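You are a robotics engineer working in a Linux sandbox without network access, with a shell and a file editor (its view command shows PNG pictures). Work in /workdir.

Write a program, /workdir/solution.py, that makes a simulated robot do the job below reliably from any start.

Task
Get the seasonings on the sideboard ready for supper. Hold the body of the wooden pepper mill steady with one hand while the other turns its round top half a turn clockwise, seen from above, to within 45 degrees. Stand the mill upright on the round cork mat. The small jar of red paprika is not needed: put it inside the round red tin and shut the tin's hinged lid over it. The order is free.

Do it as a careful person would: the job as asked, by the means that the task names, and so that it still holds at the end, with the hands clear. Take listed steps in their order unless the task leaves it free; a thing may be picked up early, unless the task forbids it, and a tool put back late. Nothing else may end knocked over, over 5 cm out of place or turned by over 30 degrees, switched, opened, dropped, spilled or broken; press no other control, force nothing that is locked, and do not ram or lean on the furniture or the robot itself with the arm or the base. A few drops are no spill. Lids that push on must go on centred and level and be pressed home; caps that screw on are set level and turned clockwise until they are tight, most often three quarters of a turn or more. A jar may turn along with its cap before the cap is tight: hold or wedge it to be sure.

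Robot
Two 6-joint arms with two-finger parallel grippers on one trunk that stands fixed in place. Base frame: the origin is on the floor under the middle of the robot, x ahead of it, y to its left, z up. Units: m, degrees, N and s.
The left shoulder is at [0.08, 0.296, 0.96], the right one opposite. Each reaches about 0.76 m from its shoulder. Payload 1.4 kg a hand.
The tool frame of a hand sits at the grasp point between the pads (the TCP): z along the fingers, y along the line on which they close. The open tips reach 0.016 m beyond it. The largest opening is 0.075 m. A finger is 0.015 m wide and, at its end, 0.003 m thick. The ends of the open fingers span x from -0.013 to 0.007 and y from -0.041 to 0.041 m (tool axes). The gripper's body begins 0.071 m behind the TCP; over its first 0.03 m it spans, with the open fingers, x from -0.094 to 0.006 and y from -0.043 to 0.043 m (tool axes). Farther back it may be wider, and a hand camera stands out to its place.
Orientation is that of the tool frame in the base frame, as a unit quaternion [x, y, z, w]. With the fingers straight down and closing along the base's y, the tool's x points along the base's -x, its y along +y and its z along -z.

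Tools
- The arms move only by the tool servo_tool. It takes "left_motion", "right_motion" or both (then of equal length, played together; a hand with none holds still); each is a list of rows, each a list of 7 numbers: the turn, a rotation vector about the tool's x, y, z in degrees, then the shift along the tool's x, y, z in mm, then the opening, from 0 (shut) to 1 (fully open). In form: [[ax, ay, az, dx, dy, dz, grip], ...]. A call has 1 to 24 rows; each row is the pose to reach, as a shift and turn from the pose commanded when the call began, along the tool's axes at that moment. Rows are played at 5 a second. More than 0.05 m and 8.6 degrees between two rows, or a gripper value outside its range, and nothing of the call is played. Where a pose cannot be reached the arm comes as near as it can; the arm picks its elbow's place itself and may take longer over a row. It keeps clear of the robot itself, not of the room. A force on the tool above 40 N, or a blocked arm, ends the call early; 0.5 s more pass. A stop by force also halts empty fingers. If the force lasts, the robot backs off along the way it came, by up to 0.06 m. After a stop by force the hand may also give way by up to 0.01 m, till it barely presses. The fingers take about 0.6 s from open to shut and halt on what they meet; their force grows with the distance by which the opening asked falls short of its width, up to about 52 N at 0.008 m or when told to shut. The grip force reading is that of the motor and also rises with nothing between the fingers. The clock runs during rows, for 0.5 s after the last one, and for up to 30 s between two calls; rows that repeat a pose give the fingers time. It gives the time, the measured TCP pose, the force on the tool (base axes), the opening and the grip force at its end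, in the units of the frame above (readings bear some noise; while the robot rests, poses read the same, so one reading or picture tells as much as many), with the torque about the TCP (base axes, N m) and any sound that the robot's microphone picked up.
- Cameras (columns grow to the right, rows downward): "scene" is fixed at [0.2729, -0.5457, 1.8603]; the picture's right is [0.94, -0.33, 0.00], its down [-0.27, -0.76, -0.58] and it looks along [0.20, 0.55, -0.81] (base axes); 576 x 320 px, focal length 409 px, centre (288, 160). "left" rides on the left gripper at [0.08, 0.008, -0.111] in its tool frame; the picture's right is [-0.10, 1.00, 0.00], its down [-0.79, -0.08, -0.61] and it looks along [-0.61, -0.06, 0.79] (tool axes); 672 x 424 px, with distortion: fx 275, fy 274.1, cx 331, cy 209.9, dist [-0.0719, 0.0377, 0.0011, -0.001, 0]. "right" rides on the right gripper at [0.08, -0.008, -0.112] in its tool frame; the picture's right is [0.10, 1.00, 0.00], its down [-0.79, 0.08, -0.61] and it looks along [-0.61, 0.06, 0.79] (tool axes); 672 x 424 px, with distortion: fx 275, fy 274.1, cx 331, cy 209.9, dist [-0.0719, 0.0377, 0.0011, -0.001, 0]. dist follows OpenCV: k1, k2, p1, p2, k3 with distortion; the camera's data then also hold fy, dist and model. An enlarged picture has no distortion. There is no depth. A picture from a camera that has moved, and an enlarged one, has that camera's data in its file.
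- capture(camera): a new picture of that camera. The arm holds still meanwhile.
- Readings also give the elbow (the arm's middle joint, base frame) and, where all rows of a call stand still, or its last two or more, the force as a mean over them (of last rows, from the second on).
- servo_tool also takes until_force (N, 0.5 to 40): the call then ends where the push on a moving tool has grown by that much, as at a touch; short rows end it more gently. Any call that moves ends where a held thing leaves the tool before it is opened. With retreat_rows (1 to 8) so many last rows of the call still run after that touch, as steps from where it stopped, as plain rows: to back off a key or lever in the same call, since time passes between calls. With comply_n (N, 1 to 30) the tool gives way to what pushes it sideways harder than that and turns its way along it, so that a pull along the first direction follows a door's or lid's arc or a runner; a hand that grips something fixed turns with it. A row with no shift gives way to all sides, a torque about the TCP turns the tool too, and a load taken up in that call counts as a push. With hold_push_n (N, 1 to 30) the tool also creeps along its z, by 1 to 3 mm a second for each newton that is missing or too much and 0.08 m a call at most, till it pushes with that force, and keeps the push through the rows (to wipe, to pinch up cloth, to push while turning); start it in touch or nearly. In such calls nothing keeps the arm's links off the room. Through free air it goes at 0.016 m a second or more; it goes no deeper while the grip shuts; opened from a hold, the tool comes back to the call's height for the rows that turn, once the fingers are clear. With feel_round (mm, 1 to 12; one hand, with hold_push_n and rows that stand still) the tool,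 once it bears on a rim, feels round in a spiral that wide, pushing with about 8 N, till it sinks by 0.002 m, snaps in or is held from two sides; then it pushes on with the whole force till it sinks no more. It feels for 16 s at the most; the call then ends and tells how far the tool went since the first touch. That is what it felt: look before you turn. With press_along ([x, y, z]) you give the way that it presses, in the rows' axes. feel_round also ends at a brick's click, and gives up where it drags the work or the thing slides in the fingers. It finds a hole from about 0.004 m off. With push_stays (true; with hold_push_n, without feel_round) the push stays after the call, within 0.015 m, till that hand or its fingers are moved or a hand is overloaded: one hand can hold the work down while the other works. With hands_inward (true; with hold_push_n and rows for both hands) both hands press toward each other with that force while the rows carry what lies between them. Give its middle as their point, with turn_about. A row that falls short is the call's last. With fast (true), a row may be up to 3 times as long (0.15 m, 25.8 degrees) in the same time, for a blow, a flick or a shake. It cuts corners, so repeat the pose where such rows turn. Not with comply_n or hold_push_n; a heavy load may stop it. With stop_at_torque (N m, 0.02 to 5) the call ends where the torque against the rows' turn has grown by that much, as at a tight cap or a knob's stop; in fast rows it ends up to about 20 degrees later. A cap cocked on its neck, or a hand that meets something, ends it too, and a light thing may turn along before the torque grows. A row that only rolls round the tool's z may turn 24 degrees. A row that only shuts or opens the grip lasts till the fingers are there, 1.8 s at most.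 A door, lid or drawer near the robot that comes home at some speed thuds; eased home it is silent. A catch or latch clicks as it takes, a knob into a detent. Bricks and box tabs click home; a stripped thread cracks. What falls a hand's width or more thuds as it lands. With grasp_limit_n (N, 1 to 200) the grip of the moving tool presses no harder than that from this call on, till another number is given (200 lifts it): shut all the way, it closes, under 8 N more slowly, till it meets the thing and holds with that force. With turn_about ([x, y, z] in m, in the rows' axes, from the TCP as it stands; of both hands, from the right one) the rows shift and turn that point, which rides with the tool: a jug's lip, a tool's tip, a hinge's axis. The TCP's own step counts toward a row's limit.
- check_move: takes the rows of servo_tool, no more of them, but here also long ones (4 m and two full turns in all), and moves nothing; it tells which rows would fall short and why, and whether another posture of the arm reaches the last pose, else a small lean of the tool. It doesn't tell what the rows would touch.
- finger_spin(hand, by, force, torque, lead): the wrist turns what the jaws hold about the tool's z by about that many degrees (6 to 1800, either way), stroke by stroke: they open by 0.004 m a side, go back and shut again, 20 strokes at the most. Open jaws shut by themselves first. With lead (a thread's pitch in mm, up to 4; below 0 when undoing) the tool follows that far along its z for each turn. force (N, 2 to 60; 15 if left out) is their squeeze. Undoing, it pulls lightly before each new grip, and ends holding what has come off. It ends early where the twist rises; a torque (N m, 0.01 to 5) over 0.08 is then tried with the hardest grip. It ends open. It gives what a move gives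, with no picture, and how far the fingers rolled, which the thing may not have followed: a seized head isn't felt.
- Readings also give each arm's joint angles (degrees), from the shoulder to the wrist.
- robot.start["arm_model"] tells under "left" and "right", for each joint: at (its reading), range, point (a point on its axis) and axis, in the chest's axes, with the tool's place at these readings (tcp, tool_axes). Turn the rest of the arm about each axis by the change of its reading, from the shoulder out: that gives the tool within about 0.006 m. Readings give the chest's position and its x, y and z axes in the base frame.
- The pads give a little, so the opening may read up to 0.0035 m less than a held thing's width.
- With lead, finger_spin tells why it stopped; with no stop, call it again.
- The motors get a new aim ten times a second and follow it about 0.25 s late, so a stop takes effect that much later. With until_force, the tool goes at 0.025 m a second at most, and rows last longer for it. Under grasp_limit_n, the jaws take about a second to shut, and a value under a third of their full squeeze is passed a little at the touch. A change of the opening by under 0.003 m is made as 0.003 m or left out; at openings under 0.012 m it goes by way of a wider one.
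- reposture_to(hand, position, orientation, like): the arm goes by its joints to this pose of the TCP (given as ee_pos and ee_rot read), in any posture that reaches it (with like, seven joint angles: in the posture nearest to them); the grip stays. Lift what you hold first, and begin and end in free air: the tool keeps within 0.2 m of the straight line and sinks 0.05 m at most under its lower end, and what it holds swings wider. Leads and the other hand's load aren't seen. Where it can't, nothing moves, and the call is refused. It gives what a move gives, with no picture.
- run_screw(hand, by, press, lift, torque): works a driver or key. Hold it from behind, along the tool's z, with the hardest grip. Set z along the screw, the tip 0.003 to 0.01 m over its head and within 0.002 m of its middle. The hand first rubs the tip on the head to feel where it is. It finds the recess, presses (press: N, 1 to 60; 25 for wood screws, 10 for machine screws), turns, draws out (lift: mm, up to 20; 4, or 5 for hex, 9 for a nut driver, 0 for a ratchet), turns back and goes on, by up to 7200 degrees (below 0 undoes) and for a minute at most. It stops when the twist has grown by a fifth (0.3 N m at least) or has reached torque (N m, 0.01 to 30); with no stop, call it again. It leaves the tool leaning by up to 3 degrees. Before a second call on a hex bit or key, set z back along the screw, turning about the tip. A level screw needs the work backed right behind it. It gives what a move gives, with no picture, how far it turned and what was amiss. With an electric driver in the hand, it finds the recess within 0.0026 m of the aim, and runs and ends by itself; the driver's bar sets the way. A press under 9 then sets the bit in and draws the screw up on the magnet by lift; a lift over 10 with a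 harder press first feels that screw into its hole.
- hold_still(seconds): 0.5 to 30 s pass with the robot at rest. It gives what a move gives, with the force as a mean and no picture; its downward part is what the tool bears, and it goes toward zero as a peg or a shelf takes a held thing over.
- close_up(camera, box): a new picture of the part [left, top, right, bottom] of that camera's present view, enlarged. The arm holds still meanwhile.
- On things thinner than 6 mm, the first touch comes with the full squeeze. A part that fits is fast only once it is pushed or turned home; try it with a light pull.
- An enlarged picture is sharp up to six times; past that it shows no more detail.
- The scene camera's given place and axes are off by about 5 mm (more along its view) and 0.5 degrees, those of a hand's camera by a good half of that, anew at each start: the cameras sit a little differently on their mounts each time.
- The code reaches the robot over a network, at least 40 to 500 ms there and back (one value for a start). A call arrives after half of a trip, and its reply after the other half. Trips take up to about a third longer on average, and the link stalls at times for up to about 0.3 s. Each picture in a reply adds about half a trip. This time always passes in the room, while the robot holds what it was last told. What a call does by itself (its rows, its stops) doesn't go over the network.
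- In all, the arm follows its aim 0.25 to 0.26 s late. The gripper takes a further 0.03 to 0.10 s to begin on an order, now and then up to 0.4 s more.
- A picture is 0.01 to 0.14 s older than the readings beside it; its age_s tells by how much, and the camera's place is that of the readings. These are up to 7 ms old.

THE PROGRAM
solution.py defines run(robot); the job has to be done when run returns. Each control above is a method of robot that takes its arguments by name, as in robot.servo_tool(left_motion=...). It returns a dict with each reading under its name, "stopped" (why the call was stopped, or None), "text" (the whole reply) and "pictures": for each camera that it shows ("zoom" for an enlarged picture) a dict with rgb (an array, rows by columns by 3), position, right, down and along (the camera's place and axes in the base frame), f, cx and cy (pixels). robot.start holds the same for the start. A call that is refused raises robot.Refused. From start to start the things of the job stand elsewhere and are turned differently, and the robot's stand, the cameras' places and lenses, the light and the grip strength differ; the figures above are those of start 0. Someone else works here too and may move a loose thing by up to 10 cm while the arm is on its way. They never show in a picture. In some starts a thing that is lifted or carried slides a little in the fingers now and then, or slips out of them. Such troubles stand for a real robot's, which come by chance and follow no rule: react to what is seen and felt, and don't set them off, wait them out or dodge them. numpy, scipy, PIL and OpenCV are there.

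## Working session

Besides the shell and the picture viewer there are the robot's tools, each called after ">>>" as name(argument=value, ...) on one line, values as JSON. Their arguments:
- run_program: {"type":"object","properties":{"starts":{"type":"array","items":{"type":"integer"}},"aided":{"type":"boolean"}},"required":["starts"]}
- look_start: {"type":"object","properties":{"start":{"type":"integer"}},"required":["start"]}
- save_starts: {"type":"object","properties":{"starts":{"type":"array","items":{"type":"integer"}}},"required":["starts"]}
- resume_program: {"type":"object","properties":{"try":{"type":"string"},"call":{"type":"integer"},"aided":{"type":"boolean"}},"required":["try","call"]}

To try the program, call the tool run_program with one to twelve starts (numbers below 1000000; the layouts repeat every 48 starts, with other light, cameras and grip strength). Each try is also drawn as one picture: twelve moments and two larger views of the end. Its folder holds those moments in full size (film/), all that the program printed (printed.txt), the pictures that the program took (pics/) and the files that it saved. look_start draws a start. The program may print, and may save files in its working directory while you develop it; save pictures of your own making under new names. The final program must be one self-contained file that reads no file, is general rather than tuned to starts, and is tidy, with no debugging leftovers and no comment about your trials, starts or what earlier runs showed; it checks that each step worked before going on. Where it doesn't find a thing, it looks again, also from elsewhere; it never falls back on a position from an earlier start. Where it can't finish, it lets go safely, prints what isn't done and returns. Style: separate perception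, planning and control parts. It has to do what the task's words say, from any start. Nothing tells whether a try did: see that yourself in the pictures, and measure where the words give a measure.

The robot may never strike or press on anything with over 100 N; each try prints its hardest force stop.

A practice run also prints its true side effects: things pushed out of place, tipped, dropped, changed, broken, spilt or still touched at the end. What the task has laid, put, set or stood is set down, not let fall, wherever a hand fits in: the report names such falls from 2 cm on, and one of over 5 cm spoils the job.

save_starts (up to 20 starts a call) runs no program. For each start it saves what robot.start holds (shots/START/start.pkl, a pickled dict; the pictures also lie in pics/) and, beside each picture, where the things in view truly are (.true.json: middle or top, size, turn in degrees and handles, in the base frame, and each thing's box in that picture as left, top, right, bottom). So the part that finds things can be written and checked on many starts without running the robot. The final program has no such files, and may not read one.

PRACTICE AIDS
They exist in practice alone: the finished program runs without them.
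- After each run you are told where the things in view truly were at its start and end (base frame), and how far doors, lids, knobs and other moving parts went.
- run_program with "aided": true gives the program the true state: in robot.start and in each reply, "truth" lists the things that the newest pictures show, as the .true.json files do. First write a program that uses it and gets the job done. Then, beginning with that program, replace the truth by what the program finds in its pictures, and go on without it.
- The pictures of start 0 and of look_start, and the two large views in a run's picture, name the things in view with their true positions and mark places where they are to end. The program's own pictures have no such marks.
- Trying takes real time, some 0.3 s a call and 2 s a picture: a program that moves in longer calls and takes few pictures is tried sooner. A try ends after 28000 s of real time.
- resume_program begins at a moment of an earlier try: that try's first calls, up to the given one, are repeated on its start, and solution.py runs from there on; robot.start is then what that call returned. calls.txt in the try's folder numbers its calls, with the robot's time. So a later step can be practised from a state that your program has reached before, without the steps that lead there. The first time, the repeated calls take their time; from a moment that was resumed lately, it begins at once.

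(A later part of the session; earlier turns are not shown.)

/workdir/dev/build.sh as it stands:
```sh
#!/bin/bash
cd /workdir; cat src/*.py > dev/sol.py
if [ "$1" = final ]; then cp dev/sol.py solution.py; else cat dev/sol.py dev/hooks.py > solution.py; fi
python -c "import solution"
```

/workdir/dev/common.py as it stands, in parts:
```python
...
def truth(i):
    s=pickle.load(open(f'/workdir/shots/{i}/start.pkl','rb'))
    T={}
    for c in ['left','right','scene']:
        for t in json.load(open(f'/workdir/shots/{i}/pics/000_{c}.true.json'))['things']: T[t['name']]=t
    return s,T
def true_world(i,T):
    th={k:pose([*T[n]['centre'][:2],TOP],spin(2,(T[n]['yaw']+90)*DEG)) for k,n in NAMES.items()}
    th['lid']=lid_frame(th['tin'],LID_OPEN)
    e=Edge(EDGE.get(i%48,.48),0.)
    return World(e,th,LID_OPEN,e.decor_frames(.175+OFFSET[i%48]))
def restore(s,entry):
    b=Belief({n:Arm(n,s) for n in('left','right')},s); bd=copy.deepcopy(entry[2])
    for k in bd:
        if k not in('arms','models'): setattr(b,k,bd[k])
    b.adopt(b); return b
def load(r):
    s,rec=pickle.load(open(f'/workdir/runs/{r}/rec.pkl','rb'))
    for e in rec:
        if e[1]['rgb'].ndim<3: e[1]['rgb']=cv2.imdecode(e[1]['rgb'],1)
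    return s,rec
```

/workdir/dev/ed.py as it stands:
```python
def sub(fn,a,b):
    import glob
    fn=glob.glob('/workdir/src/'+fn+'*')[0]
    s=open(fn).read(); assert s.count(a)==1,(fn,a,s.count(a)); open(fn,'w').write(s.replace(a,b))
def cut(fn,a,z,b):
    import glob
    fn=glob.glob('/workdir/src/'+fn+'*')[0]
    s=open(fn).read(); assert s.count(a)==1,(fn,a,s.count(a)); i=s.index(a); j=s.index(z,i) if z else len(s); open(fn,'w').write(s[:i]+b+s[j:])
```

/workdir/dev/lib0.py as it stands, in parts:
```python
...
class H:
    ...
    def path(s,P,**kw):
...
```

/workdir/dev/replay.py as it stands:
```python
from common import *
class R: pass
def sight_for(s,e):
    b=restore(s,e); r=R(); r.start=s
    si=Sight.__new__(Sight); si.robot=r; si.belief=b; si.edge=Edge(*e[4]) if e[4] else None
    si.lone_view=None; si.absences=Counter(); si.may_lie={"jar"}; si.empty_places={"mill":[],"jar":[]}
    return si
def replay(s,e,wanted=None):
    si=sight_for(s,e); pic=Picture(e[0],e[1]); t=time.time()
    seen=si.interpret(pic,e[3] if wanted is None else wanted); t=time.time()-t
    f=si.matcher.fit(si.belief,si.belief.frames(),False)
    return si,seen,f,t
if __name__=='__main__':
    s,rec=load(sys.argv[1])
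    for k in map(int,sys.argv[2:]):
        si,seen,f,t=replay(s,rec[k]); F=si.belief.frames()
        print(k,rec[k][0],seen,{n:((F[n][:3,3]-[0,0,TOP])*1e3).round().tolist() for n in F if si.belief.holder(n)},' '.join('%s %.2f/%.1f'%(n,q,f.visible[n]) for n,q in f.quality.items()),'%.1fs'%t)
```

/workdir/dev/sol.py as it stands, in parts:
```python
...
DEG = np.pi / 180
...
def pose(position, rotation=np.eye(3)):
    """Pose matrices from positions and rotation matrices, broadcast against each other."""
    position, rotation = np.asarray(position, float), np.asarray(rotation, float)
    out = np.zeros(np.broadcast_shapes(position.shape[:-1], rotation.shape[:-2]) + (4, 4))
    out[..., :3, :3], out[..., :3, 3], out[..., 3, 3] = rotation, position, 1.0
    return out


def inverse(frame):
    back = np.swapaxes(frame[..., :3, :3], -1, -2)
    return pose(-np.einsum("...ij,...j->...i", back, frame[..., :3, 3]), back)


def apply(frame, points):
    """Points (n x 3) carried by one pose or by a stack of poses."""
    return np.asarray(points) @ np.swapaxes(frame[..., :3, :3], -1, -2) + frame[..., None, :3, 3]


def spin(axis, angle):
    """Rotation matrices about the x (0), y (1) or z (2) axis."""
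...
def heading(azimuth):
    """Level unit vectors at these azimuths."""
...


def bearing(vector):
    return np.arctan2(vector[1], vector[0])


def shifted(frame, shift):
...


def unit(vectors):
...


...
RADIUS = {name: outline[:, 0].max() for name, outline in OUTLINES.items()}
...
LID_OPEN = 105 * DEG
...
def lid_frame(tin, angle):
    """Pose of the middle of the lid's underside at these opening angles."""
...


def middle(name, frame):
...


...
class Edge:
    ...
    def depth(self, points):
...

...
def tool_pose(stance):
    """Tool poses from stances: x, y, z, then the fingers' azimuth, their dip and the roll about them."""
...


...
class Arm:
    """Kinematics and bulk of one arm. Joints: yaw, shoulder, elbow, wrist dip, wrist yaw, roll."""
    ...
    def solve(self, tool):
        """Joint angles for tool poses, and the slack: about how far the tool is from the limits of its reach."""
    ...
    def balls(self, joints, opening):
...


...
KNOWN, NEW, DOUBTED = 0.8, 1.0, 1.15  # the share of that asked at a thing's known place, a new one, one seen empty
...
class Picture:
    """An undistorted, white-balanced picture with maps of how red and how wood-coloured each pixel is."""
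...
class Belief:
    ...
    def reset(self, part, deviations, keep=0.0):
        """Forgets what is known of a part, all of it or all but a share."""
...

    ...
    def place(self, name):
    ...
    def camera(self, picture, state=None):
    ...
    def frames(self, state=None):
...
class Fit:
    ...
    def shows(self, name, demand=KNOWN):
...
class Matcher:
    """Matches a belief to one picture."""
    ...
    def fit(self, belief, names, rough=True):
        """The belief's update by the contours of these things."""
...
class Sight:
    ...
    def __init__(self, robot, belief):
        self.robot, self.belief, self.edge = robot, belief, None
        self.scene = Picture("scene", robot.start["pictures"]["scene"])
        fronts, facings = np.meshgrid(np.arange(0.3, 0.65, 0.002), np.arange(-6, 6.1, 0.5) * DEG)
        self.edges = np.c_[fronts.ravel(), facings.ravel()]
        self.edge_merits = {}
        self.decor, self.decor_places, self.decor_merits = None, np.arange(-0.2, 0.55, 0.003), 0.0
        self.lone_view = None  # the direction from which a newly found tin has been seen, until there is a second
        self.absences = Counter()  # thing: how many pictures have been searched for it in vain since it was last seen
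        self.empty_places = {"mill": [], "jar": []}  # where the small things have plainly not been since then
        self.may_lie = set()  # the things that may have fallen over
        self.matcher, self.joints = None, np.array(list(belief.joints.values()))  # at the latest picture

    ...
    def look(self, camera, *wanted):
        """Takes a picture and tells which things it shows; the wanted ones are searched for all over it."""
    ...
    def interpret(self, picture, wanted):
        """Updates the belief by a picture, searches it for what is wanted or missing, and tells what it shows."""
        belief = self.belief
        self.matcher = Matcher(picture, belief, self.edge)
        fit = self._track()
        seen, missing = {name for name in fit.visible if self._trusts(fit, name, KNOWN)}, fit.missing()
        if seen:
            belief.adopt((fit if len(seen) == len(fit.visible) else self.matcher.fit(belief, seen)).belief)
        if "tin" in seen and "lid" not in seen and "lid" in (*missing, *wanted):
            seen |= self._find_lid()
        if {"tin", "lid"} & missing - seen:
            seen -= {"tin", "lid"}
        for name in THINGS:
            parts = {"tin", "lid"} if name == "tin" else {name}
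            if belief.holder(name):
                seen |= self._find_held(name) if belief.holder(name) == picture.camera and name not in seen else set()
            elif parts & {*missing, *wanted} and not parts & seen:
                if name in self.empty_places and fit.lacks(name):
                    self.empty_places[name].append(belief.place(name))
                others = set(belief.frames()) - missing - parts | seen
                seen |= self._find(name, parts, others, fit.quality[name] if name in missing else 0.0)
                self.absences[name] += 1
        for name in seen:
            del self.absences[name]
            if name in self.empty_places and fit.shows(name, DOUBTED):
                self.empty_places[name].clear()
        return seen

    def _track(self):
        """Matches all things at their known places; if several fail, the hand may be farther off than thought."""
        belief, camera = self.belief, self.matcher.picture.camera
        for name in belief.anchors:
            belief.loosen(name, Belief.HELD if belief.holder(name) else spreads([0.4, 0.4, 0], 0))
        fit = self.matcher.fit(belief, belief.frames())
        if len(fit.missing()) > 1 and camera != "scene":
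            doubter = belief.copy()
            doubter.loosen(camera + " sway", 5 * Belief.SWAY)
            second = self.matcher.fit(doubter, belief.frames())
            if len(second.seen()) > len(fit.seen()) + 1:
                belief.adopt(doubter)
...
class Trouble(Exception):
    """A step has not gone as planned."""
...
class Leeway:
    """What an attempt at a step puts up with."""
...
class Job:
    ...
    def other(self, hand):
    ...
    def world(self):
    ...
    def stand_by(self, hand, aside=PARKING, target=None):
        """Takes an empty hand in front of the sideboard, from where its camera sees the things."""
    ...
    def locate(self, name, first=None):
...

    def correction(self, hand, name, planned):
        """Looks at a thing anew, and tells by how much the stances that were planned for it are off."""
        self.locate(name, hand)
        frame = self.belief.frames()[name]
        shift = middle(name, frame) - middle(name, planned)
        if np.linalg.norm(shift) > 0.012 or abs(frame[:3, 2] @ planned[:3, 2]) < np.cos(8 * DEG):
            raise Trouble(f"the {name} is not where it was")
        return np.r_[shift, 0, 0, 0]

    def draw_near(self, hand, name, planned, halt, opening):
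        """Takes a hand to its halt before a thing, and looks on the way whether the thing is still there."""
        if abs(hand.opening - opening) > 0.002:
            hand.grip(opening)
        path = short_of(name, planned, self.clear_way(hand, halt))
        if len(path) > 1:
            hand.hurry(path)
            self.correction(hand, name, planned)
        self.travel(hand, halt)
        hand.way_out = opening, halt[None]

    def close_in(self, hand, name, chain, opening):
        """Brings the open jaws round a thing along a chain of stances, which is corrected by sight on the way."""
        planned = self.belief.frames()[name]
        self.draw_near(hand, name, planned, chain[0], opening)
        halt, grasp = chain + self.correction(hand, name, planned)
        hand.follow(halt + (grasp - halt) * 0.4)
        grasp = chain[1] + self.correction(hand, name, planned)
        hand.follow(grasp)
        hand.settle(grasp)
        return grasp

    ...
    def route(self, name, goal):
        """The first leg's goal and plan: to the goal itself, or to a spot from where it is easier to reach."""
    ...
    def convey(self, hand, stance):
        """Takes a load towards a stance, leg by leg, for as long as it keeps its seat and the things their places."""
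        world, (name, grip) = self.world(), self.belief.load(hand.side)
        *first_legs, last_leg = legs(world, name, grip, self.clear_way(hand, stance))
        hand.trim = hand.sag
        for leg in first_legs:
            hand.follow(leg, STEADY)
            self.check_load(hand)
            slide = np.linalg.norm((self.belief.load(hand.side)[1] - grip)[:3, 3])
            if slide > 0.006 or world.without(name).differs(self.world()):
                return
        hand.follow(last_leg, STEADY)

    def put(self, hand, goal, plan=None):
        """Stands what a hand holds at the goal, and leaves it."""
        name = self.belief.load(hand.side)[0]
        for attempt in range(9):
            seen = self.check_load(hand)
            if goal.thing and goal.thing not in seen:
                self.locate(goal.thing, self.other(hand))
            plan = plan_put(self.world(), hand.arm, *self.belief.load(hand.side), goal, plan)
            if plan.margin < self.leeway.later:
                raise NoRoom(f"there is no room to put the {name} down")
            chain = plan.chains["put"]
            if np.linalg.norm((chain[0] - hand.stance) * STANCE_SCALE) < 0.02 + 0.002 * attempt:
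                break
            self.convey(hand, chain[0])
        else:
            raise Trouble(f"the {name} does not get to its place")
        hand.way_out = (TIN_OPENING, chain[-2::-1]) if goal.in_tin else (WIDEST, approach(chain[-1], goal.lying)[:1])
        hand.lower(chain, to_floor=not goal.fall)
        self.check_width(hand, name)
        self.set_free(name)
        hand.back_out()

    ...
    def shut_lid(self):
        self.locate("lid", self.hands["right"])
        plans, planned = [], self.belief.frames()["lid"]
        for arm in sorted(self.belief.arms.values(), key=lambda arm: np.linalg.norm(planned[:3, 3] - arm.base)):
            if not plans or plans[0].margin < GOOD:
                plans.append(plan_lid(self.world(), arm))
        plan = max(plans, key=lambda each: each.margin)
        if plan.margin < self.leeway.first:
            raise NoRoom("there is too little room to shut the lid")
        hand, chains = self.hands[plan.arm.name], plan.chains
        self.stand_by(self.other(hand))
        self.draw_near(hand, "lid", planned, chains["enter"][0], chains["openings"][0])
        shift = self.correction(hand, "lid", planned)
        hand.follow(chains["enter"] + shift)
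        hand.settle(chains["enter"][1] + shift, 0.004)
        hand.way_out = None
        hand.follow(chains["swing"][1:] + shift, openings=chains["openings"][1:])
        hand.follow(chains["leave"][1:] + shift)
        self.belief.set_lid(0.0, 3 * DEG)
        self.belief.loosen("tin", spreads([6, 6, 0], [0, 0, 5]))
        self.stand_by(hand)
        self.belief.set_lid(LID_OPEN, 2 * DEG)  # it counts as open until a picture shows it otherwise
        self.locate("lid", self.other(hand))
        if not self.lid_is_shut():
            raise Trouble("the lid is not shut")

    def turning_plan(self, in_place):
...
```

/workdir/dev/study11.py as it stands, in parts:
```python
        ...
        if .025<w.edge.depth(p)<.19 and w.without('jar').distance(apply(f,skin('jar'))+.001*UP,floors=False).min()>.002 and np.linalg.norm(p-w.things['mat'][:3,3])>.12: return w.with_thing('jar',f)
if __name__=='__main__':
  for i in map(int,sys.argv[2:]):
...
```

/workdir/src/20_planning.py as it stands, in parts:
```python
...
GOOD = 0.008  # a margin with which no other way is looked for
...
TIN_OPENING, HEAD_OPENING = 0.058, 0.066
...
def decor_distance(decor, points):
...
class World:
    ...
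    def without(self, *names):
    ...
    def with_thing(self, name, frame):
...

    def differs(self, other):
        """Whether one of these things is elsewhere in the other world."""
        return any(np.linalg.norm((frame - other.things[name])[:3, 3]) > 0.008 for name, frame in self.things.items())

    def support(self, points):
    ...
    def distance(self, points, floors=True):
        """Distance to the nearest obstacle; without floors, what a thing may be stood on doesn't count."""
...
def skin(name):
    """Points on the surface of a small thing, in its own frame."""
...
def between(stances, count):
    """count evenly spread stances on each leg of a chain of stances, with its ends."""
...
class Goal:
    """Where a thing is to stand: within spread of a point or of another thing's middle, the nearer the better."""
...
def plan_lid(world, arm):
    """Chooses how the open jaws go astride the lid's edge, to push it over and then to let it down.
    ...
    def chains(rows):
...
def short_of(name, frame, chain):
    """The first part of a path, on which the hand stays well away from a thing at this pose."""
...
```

```bash
cd /workdir/dev; cat study11.py | head -40; export OMP_NUM_THREADS=1 OPENBLAS_NUM_THREADS=1; cat > study13.py <<'EOF'
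from common import *
def job(s,w):
    j=Job.__new__(Job); arms={n:Arm(n,s) for n in('left','right')}
    class B: pass
    j.belief=B(); j.belief.arms=arms; j.world=lambda: w; j.leeway=Leeway(-1,-1); j.belief.place=lambda n: w.things[n][:3,3]
    return j
def moved(w,name,rng,mind):
    for _ in range(200):
        f=shifted(w.things[name],rng.uniform(.06,.1)*heading(np.array(rng.uniform(0,2*np.pi))))
        if name=='tin': f=f@pose([0,0,0],spin(2,rng.uniform(-25,25)*DEG))
        n=w.with_thing(name,f); o=replace(w.without(name),back=1)
        P=apply(f,skin(name))+[0,0,.001]
        if name=='tin':
            n=n.with_thing('lid',lid_frame(f,LID_OPEN)); o=o.without('lid'); P=np.r_[P,apply(n.things['lid'],skin('lid'))]
        d=w.edge.depth(f[:3,3])
        if o.distance(P,False).min()>.01 and d>mind and (name=='tin' or np.linalg.norm((f-w.things['mat'])[:2,3])>.09+RADIUS[name]): return n
def intr(w,p,chains,op):
    st=between(np.concatenate(chains),3); c,r=p.arm.balls(p.arm.solve(tool_pose(st))[0],np.full(len(st),op))
    return (decor_distance(w.decor,c)-r).min()*1e3
if __name__=='__main__':
  name=sys.argv[1]
  for i in map(int,sys.argv[2:]):
    s,T=truth(i); rng=np.random.default_rng(i); w=moved(true_world(i,T),name,rng,.11 if name=='tin' else .19)
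    if w is None: continue
    o=''
    for ww in (replace(w,decor=shifted(w.decor,[1,0,0])),w):
        j=job(s,ww); t=time.time()
        if name=='jar':
            leg,p=j.route('jar',Goal("tin",.03,.05)); o+=' | %s %s %5.1f decor %5.1f az %3.0f'%(p.arm.name[0],'direct' if leg.in_tin else 'relay ',p.margin*1e3,intr(w,p,[p.chains['pick']],p.chains['opening']),p.chains['pick'][1,3]/DEG)
        if name=='mill':
            leg,p=j.route('mill',Goal(j.turning_plan(False).chains['foot'])); o+=' | %s %5.1f decor %5.1f az %3.0f'%(p.arm.name[0],p.margin*1e3,intr(w,p,[p.chains['pick']],p.chains['opening']),p.chains['pick'][1,3]/DEG)
        if name=='tin':
            leg,p=j.route('jar',Goal("tin",.03,.05)); o+=' | %s %s %5.1f decor %5.1f'%(p.arm.name[0],'direct' if leg.in_tin else 'relay ',p.margin*1e3,intr(w,p,[p.chains['put']],TIN_OPENING))
            p=max([plan_lid(ww.without('jar'),a) for a in j.belief.arms.values()],key=lambda p:p.margin); o+=' lid %s %5.1f decor %5.1f'%(p.arm.name[0],p.margin*1e3,intr(w,p,[p.chains['enter'],p.chains['swing']],.06))
    l=apply(inverse(w.decor),w.things[name][None,:3,3])[0]
    print('%2d %s x %.0f depth %.0f y %.0f'%(i,name,w.things[name][0,3]*1e3,l[0]*1e3+340,l[1]*1e3+175),o,flush=True)
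EOF
(timeout 560 python study13.py jar $(seq 0 47) > /tmp/j & timeout 560 python study13.py mill $(seq 0 47) > /tmp/m; wait); cat /tmp/j /tmp/m
```

```text
from study6 import *
def fallen(w,rng):
    for _ in range(500):
        a,b=w.things['jar'][:3,3],w.things['tin'][:3,3]
        p=b+unit(a-b)*rng.uniform(.09,max(.12,min(.22,np.linalg.norm(a-b))))+np.r_[rng.normal(0,.03,2),0]
        f=lying_pose('jar',p,np.array(rng.uniform(0,2*np.pi)))
        if .025<w.edge.depth(p)<.19 and w.without('jar').distance(apply(f,skin('jar'))+.001*UP,floors=False).min()>.002 and np.linalg.norm(p-w.things['mat'][:3,3])>.12: return w.with_thing('jar',f)
if __name__=='__main__':
  for i in map(int,sys.argv[2:]):
    s,T=truth(i); rng=np.random.default_rng(i+100*int(sys.argv[1])); w=fallen(true_world(i,T),rng)
    if w is None: continue
    j=job(s,w); t=time.time(); f=w.things['jar']; o=''
    for fall in (0,.012,.035):
        p=j.carry_plan(w,'jar',Goal("tin",.03,.05,fall,True)); o+=' %s %5.1f'%(p.arm.name[0],p.margin*1e3)
        if p.margin>.004: break
    pk=[plan_carry(replace(w,things={**w.things}),a,'jar',Goal(np.r_[middle('jar',f)[:2],TOP],.0,lying=True)).margin*1e3 for a in j.belief.arms.values()] if p.margin<.002 else ''
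    print('%2d jar(%.0f,%.0f) az %4.0f tin(%.0f,%.0f) |'%(i,*middle('jar',f)[:2]*1e3,np.arctan2(f[1,2],f[0,2])/DEG,*w.things['tin'][:2,3]*1e3),o,'pick',(p.chains['pick'][1,3:]/DEG).round(),'put',(p.chains['put'][-1,3:]/DEG).round(),pk and np.round(pk,1),'%.0fs'%(time.time()-t),flush=True)
 0 jar x 630 depth 250 y 7  | r direct  13.0 decor  -3.1 az  28 | r direct   8.6 decor   8.7 az  22
 4 jar x 671 depth 191 y -33  | r direct  11.7 decor  17.0 az  32 | r direct  11.1 decor  17.7 az  31
 5 jar x 652 depth 272 y 2  | r direct  13.2 decor   0.5 az  15 | r direct   8.1 decor   8.1 az  19
 7 jar x 722 depth 192 y -55  | r direct   8.5 decor  19.5 az  23 | r direct   8.5 decor  19.5 az  23
 8 jar x 684 depth 204 y -28  | r direct  10.0 decor  13.2 az  22 | r direct  10.1 decor  11.9 az  21
 9 jar x 675 depth 195 y 43  | r direct  13.6 decor  46.4 az  14 | r direct  13.6 decor  46.4 az  14
12 jar x 724 depth 244 y -19  | l direct   9.3 decor  23.2 az -13 | l direct   9.5 decor  22.6 az -14
15 jar x 675 depth 195 y -100  | r direct  14.9 decor  -9.4 az  22 | r direct   9.8 decor  10.0 az  -5
17 jar x 599 depth 219 y 94  | r direct   9.0 decor   3.3 az  55 | r direct   5.5 decor   5.5 az  46
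19 jar x 723 depth 243 y -30  | l direct   7.0 decor  17.5 az -17 | l direct   7.0 decor  17.5 az -17
20 jar x 670 depth 190 y 81  | l relay   12.6 decor  35.3 az -42 | l relay   12.6 decor  35.3 az -42
22 jar x 593 depth 213 y 57  | l direct   9.0 decor   8.6 az -48 | l direct   9.3 decor   9.3 az -48
 1 mill x 693 depth 213 y 121  | l  20.0 decor  23.3 az -12 | l  20.0 decor  23.3 az -12
 3 mill x 677 depth 197 y 71  | l  16.8 decor  32.6 az -21 | l  16.8 decor  32.6 az -21
 5 mill x 599 depth 219 y 176  | l  20.0 decor  15.9 az -13 | l  20.0 decor  20.0 az  -7
 8 mill x 695 depth 215 y 174  | l  20.0 decor  24.4 az  -6 | l  20.0 decor  24.4 az  -6
 9 mill x 689 depth 209 y 107  | r  16.7 decor  20.3 az  28 | r  16.7 decor  20.3 az  28
10 mill x 674 depth 194 y 91  | l  16.1 decor  35.3 az -24 | l  16.1 decor  35.3 az -24
11 mill x 767 depth 237 y 1  | l   8.0 decor  13.0 az -19 | l   8.0 decor  13.0 az -19
12 mill x 672 depth 192 y 73  | l   9.7 decor  31.0 az -39 | l   9.7 decor  31.0 az -39
13 mill x 734 depth 204 y 117  | l  17.0 decor  29.1 az -15 | l  17.0 decor  29.1 az -15
16 mill x 675 depth 195 y 94  | l  16.9 decor  37.5 az -14 | l  16.9 decor  37.5 az -14
17 mill x 580 depth 200 y 126  | l  20.0 decor  32.7 az -16 | l  20.0 decor  32.7 az -16
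18 mill x 696 depth 216 y 22  | l  20.0 decor  17.3 az -16 | l  20.0 decor  20.1 az -11
19 mill x 694 depth 214 y 178  | l  20.0 decor  24.9 az  -6 | l  20.0 decor  24.9 az  -6
20 mill x 715 depth 235 y 1  | l  15.6 decor  12.1 az -11 | l  14.3 decor  14.4 az -10
21 mill x 686 depth 206 y 213  | l  20.0 decor  32.8 az  -8 | l  20.0 decor  32.8 az  -8
22 mill x 575 depth 195 y 65  | l  16.5 decor  34.6 az -24 | l  16.5 decor  34.6 az -24
23 mill x 694 depth 214 y 103  | l  18.9 decor  18.1 az -17 | l  18.9 decor  19.0 az -16
24 mill x 730 depth 200 y 90  | l  17.9 decor  32.6 az -21 | l  17.9 decor  32.6 az -21
26 mill x 670 depth 190 y 138  | l  20.0 decor  43.3 az -15 | l  20.0 decor  43.3 az -15
28 mill x 686 depth 206 y -19  | r  14.3 decor  29.3 az   9 | r  14.3 decor  29.3 az   9
29 mill x 691 depth 211 y 156  | l  20.0 decor  24.1 az -13 | l  20.0 decor  24.1 az -13
30 mill x 682 depth 202 y 92  | r  12.1 decor  28.2 az  29 | r  12.1 decor  28.2 az  29
31 mill x 802 depth 272 y 13  | l -17.7 decor  -8.2 az -21 | l -17.7 decor  -8.2 az -21
33 mill x 775 depth 245 y 10  | l   6.5 decor   1.6 az -19 | l   6.3 decor   6.3 az -15
36 mill x 679 depth 199 y 18  | r  20.0 decor  50.1 az  16 | r  20.0 decor  50.1 az  16
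39 mill x 741 depth 211 y 232  | l  15.4 decor  31.1 az   2 | l  15.4 decor  31.1 az   2
40 mill x 739 depth 209 y -39  | l  11.8 decor  39.6 az -23 | l  11.8 decor  39.6 az -23
41 mill x 685 depth 205 y 152  | l  20.0 decor  30.0 az -13 | l  20.0 decor  30.0 az -13
42 mill x 596 depth 216 y 146  | l  20.0 decor  17.1 az -16 | l  20.0 decor  20.1 az -12
43 mill x 682 depth 202 y 72  | l  19.2 decor  29.9 az -17 | l  19.2 decor  29.9 az -17
45 mill x 692 depth 212 y -52  | r  15.4 decor   2.8 az  16 | l  12.9 decor  14.3 az  -8
46 mill x 683 depth 203 y 147  | l  20.0 decor  33.7 az  -9 | l  20.0 decor  33.7 az  -9
47 mill x 685 depth 205 y 148  | l  20.0 decor  27.5 az -16 | l  20.0 decor  27.5 az -16
```

```bash
cd /workdir/dev; export OMP_NUM_THREADS=1 OPENBLAS_NUM_THREADS=1; (timeout 570 python study13.py tin $(seq 0 2 47) > /tmp/j & timeout 570 python study13.py tin $(seq 1 2 47) > /tmp/m; wait); cat /tmp/j /tmp/m
```

```text
 0 tin x 491 depth 111 y -312  | r direct  15.7 decor  99.1 lid r  18.7 decor 161.3 | r direct  16.5 decor 101.9 lid r  18.7 decor 161.3
 2 tin x 611 depth 131 y -145  | r direct  10.4 decor  36.1 lid l  20.0 decor  88.0 | r direct  10.4 decor  36.1 lid l  20.0 decor  88.0
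 4 tin x 617 depth 137 y -330  | r direct  12.7 decor 101.2 lid r  20.0 decor  58.7 | r direct  12.7 decor 101.2 lid r  20.0 decor  58.7
 6 tin x 625 depth 145 y -299  | r direct   9.9 decor  74.6 lid r  20.0 decor  32.4 | r direct   9.9 decor  74.6 lid r  20.0 decor  29.9
 8 tin x 608 depth 128 y -259  | r direct   9.1 decor  76.8 lid r  20.0 decor 131.0 | r direct   9.1 decor  76.8 lid r  20.0 decor 131.0
10 tin x 613 depth 133 y -333  | r direct  11.0 decor 113.2 lid r  20.0 decor 148.1 | r direct  11.0 decor 113.2 lid r  20.0 decor 148.1
12 tin x 607 depth 127 y -271  | r direct   8.0 decor  92.4 lid r  20.0 decor 146.7 | r direct   8.0 decor  92.4 lid r  20.0 decor 146.7
14 tin x 664 depth 134 y -128  | r direct  10.4 decor  27.8 lid l  20.0 decor  94.7 | r direct  10.4 decor  27.8 lid l  20.0 decor  94.7
16 tin x 637 depth 157 y -289  | r direct  11.7 decor  62.1 lid r  20.0 decor  53.8 | r direct  11.7 decor  62.1 lid r  20.0 decor  53.8
18 tin x 598 depth 118 y -317  | r direct  16.0 decor  98.9 lid r  20.0 decor 129.5 | r direct  16.0 decor  98.9 lid r  20.0 decor 129.5
20 tin x 615 depth 135 y -205  | r direct  10.5 decor  50.8 lid r  20.0 decor  84.3 | r direct  10.5 decor  50.8 lid r  20.0 decor  84.3
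22 tin x 508 depth 128 y -271  | r direct  12.5 decor  77.2 lid r  20.0 decor 135.6 | r direct  12.5 decor  77.2 lid r  20.0 decor 135.6
24 tin x 699 depth 169 y -246  | r direct   5.9 decor  26.8 lid r  20.0 decor  38.5 | r direct   5.9 decor  26.8 lid r  20.0 decor  38.5
 1 tin x 623 depth 143 y -297  | r direct  12.0 decor  74.2 lid r  19.7 decor 137.3 | r direct  12.0 decor  74.2 lid r  17.0 decor 130.2
 3 tin x 618 depth 138 y -176  | r direct  12.3 decor  24.2 lid r  20.0 decor  81.9 | r direct  12.3 decor  24.2 lid r  20.0 decor  81.9
 5 tin x 511 depth 131 y -217  | r direct  15.1 decor  25.8 lid r  20.0 decor 105.8 | r direct  15.4 decor  32.9 lid r  20.0 decor 105.8
 7 tin x 662 depth 132 y -336  | r direct  12.0 decor 113.0 lid r  20.0 decor  53.0 | r direct  12.0 decor 113.0 lid r  20.0 decor  53.0
 9 tin x 608 depth 128 y -228  | r direct  13.4 decor  44.0 lid r  20.0 decor 115.7 | r direct  13.4 decor  44.0 lid r  20.0 decor 115.7
11 tin x 695 depth 165 y -346  | r direct   0.9 decor 132.4 lid r  20.0 decor 192.1 | r direct   0.9 decor 132.4 lid r  20.0 decor 192.1
13 tin x 676 depth 146 y -383  | r direct   9.8 decor 148.4 lid r  20.0 decor 100.8 | r direct   9.8 decor 148.4 lid r  20.0 decor 100.8
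15 tin x 609 depth 129 y -377  | r direct  15.1 decor 141.2 lid r  20.0 decor 145.6 | r direct  15.1 decor 141.2 lid r  20.0 decor 145.6
17 tin x 509 depth 129 y -116  | r direct  13.0 decor  40.5 lid r  20.0 decor  92.0 | r direct  12.4 decor  40.9 lid r  20.0 decor  92.0
19 tin x 618 depth 138 y -189  | r direct  11.1 decor  27.4 lid r  20.0 decor  77.3 | r direct  11.1 decor  27.4 lid r  20.0 decor  77.3
21 tin x 595 depth 115 y -144  | r direct  13.0 decor  33.5 lid l  20.0 decor  59.8 | r direct  13.0 decor  33.5 lid l  20.0 decor  59.8
23 tin x 643 depth 163 y -242  | r direct  11.2 decor  24.0 lid r  20.0 decor  94.0 | r direct  11.2 decor  24.0 lid r  20.0 decor  94.0
25 tin x 630 depth 150 y -228  | r direct  10.8 decor  27.9 lid r  20.0 decor  57.0 | r direct  10.8 decor  27.9 lid r  20.0 decor  57.0
27 tin x 673 depth 193 y -336  | r direct  10.7 decor  83.7 lid r  20.0 decor 129.2 | r direct  10.7 decor  83.7 lid r  20.0 decor 129.2
29 tin x 611 depth 131 y -181  | r direct   9.3 decor  26.5 lid l  20.0 decor  53.3 | r direct   9.3 decor  26.5 lid l  20.0 decor  53.3
31 tin x 645 depth 115 y -331  | r direct  15.8 decor 114.8 lid r  20.0 decor  99.6 | r direct  15.8 decor 114.8 lid r  20.0 decor  99.6
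33 tin x 664 depth 134 y -223  | r direct  13.0 decor  51.2 lid r  20.0 decor  87.7 | r direct  13.0 decor  51.2 lid r  20.0 decor  87.7
35 tin x 683 depth 203 y -351  | r direct   8.1 decor  94.8 lid r  20.0 decor  87.7 | r direct   8.1 decor  94.8 lid r  20.0 decor  75.9
37 tin x 600 depth 120 y -291  | r direct  16.7 decor  76.1 lid r  14.2 decor -18.1 | r direct  16.7 decor  76.1 lid r   2.7 decor  27.5
39 tin x 683 depth 153 y -234  | r direct   9.7 decor  37.4 lid r  20.0 decor  49.6 | r direct   9.7 decor  37.4 lid r  20.0 decor  49.6
41 tin x 591 depth 111 y -307  | r direct  15.2 decor 119.8 lid r  20.0 decor 176.9 | r direct  15.2 decor 119.8 lid r  20.0 decor 176.9
```

```bash
cd /workdir; cat > /tmp/e5.py <<'EOF'
import sys; sys.path.insert(0,'/workdir/dev')
from ed import *
sub('10','''        belief = self.belief
        self.matcher = Matcher(picture, belief, self.edge)
''','''        belief, old_lid = self.belief, self.belief.frames().get("lid", np.eye(4))
        self.matcher = Matcher(picture, belief, self.edge)
''')
sub('10','''                self.absences[name] += 1
        for name in seen:
            del self.absences[name]
            if name in self.empty_places and fit.shows(name, DOUBTED):
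                self.empty_places[name].clear()
        return seen
''','''                self.absences[name] += 1
        for name in seen:
            del self.absences[name]
            if name in self.empty_places and fit.shows(name, DOUBTED):
                self.empty_places[name].clear()
        if "lid" in seen:
            self._weigh_lid(old_lid)
        return seen if self.lone_view is None else seen - {"tin", "lid"}

    def _weigh_lid(self, old):
        """An open lid's outline fits two ways round, so a new place counts once it has shown from another side."""
        now = self.belief.place("lid")
        view = unit(now - self.belief.camera(self.matcher.picture)[:3, 3])
        if np.linalg.norm(now - old[:3, 3]) > 0.02 and self.belief.lid_angle > 45 * DEG:
            self.lone_view = view
        elif self.lone_view is not None and view @ self.lone_view < np.cos(20 * DEG):
            self.lone_view = None
''')
sub('10','''        self.lone_view = None  # the direction from which a newly found tin has been seen, until there is a second
''','''        self.lone_view = None  # the direction from which the lid has shown at a new place, until there is a second
''')
sub('20','''    def differs(self, other):
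        """Whether one of these things is elsewhere in the other world."""
        return any(np.linalg.norm((frame - other.things[name])[:3, 3]) > 0.008 for name, frame in self.things.items())
''','''    def differs(self, other, by):
        """Whether one of these things is elsewhere in the other world."""
        return any(np.linalg.norm((frame - other.things[name])[:3, 3]) > by for name, frame in self.things.items())
''')
sub('40','''world.without(name).differs(self.world()):''','''world.without(name).differs(self.world(), 0.008):''')
cut('40','    def correction(self, hand, name, planned):','    def draw_near(','''    def correction(self, hand, name, planned):
        """Looks at a thing anew, and tells by how much the stances are off that were planned in an earlier world."""
        self.locate(name, hand)
        if set(self.sight.absences) & set(planned.things):
            self.sight.look(self.other(hand).side)
        now, before = self.belief.frames()[name], planned.things[name]
        shift = middle(name, now) - middle(name, before)
        if np.linalg.norm(shift) > 0.012 or abs(now[:3, 2] @ before[:3, 2]) < np.cos(8 * DEG):
            raise Trouble(f"the {name} is not where it was")
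        if planned.differs(self.world(), 0.02):
            raise Trouble("something is not where it was")
        return np.r_[shift, 0, 0, 0]

''')
sub('40','''short_of(name, planned, self''','''short_of(name, planned.things[name], self''')
sub('40','''        planned = self.belief.frames()[name]
        self.draw_near''','''        planned = self.world()
        self.draw_near''')
sub('40','''        plans, planned = [], self.belief.frames()["lid"]
        for arm in sorted(self.belief.arms.values(), key=lambda arm: np.linalg.norm(planned[:3, 3] - arm.base)):
            if not plans or plans[0].margin < GOOD:
                plans.append(plan_lid(self.world(), arm))
''','''        plans, planned, place = [], self.world(), self.belief.place("lid")
        for arm in sorted(self.belief.arms.values(), key=lambda arm: np.linalg.norm(place - arm.base)):
            if not plans or plans[0].margin < GOOD:
                plans.append(plan_lid(planned, arm))
''')
EOF
python /tmp/e5.py && dev/build.sh && python dev/unused.py; awk 'length>120{print FILENAME": "FNR": "length}' src/*.py; cd dev; export OMP_NUM_THREADS=1; python - <<'EOF'
from replay import *
s,rec=load('025_start295')
si=sight_for(s,rec[11]); 
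for k in (11,12,13,14,15,16,17,18):
    e=rec[k]; b=restore(s,e)
    if k>11:
        # keep my own tin
        for p in ('tin','lid'):
            sl=b.slot[p]; b.reset(p,np.sqrt(np.diag(si.belief.covariance)[sl])); b.mean[sl]=si.belief.mean[sl]
        b.anchors['tin']=si.belief.anchors['tin']
    si.belief=b
    seen=si.interpret(Picture(e[0],e[1]),e[3]); F=b.frames()
    print(k,e[0],seen,F['tin'][:2,3].round(3),round(bearing(F['tin'][:3,0])/DEG),si.lone_view)
EOF
```

```text
def run 2053
11 left {'mat', 'jar', 'mill'} [ 0.683 -0.269] -137 [ 0.377 -0.926  0.012]
12 right {'jar'} [ 0.683 -0.269] -137 [ 0.377 -0.926  0.012]
13 right {'jar'} [ 0.683 -0.269] -137 [ 0.377 -0.926  0.012]
14 right {'jar'} [ 0.683 -0.269] -137 [ 0.377 -0.926  0.012]
15 right {'jar'} [ 0.683 -0.269] -137 [ 0.377 -0.926  0.012]
16 right set() [ 0.683 -0.269] -137 [ 0.377 -0.926  0.012]
17 right set() [ 0.683 -0.269] -137 [ 0.377 -0.926  0.012]
18 left {'mat', 'jar', 'mill'} [ 0.682 -0.269] -136 [ 0.377 -0.926  0.012]
```

```bash
cd /workdir; cat > /tmp/e6.py <<'EOF'
import sys; sys.path.insert(0,'/workdir/dev')
from ed import *
sub('40','''                self.locate(goal.thing, self.other(hand))
''','''                self.locate(goal.thing, self.other(hand))
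                self.stand_by(self.other(hand))
''')
EOF
python /tmp/e6.py && dev/build.sh
```

```text
(no output)
```

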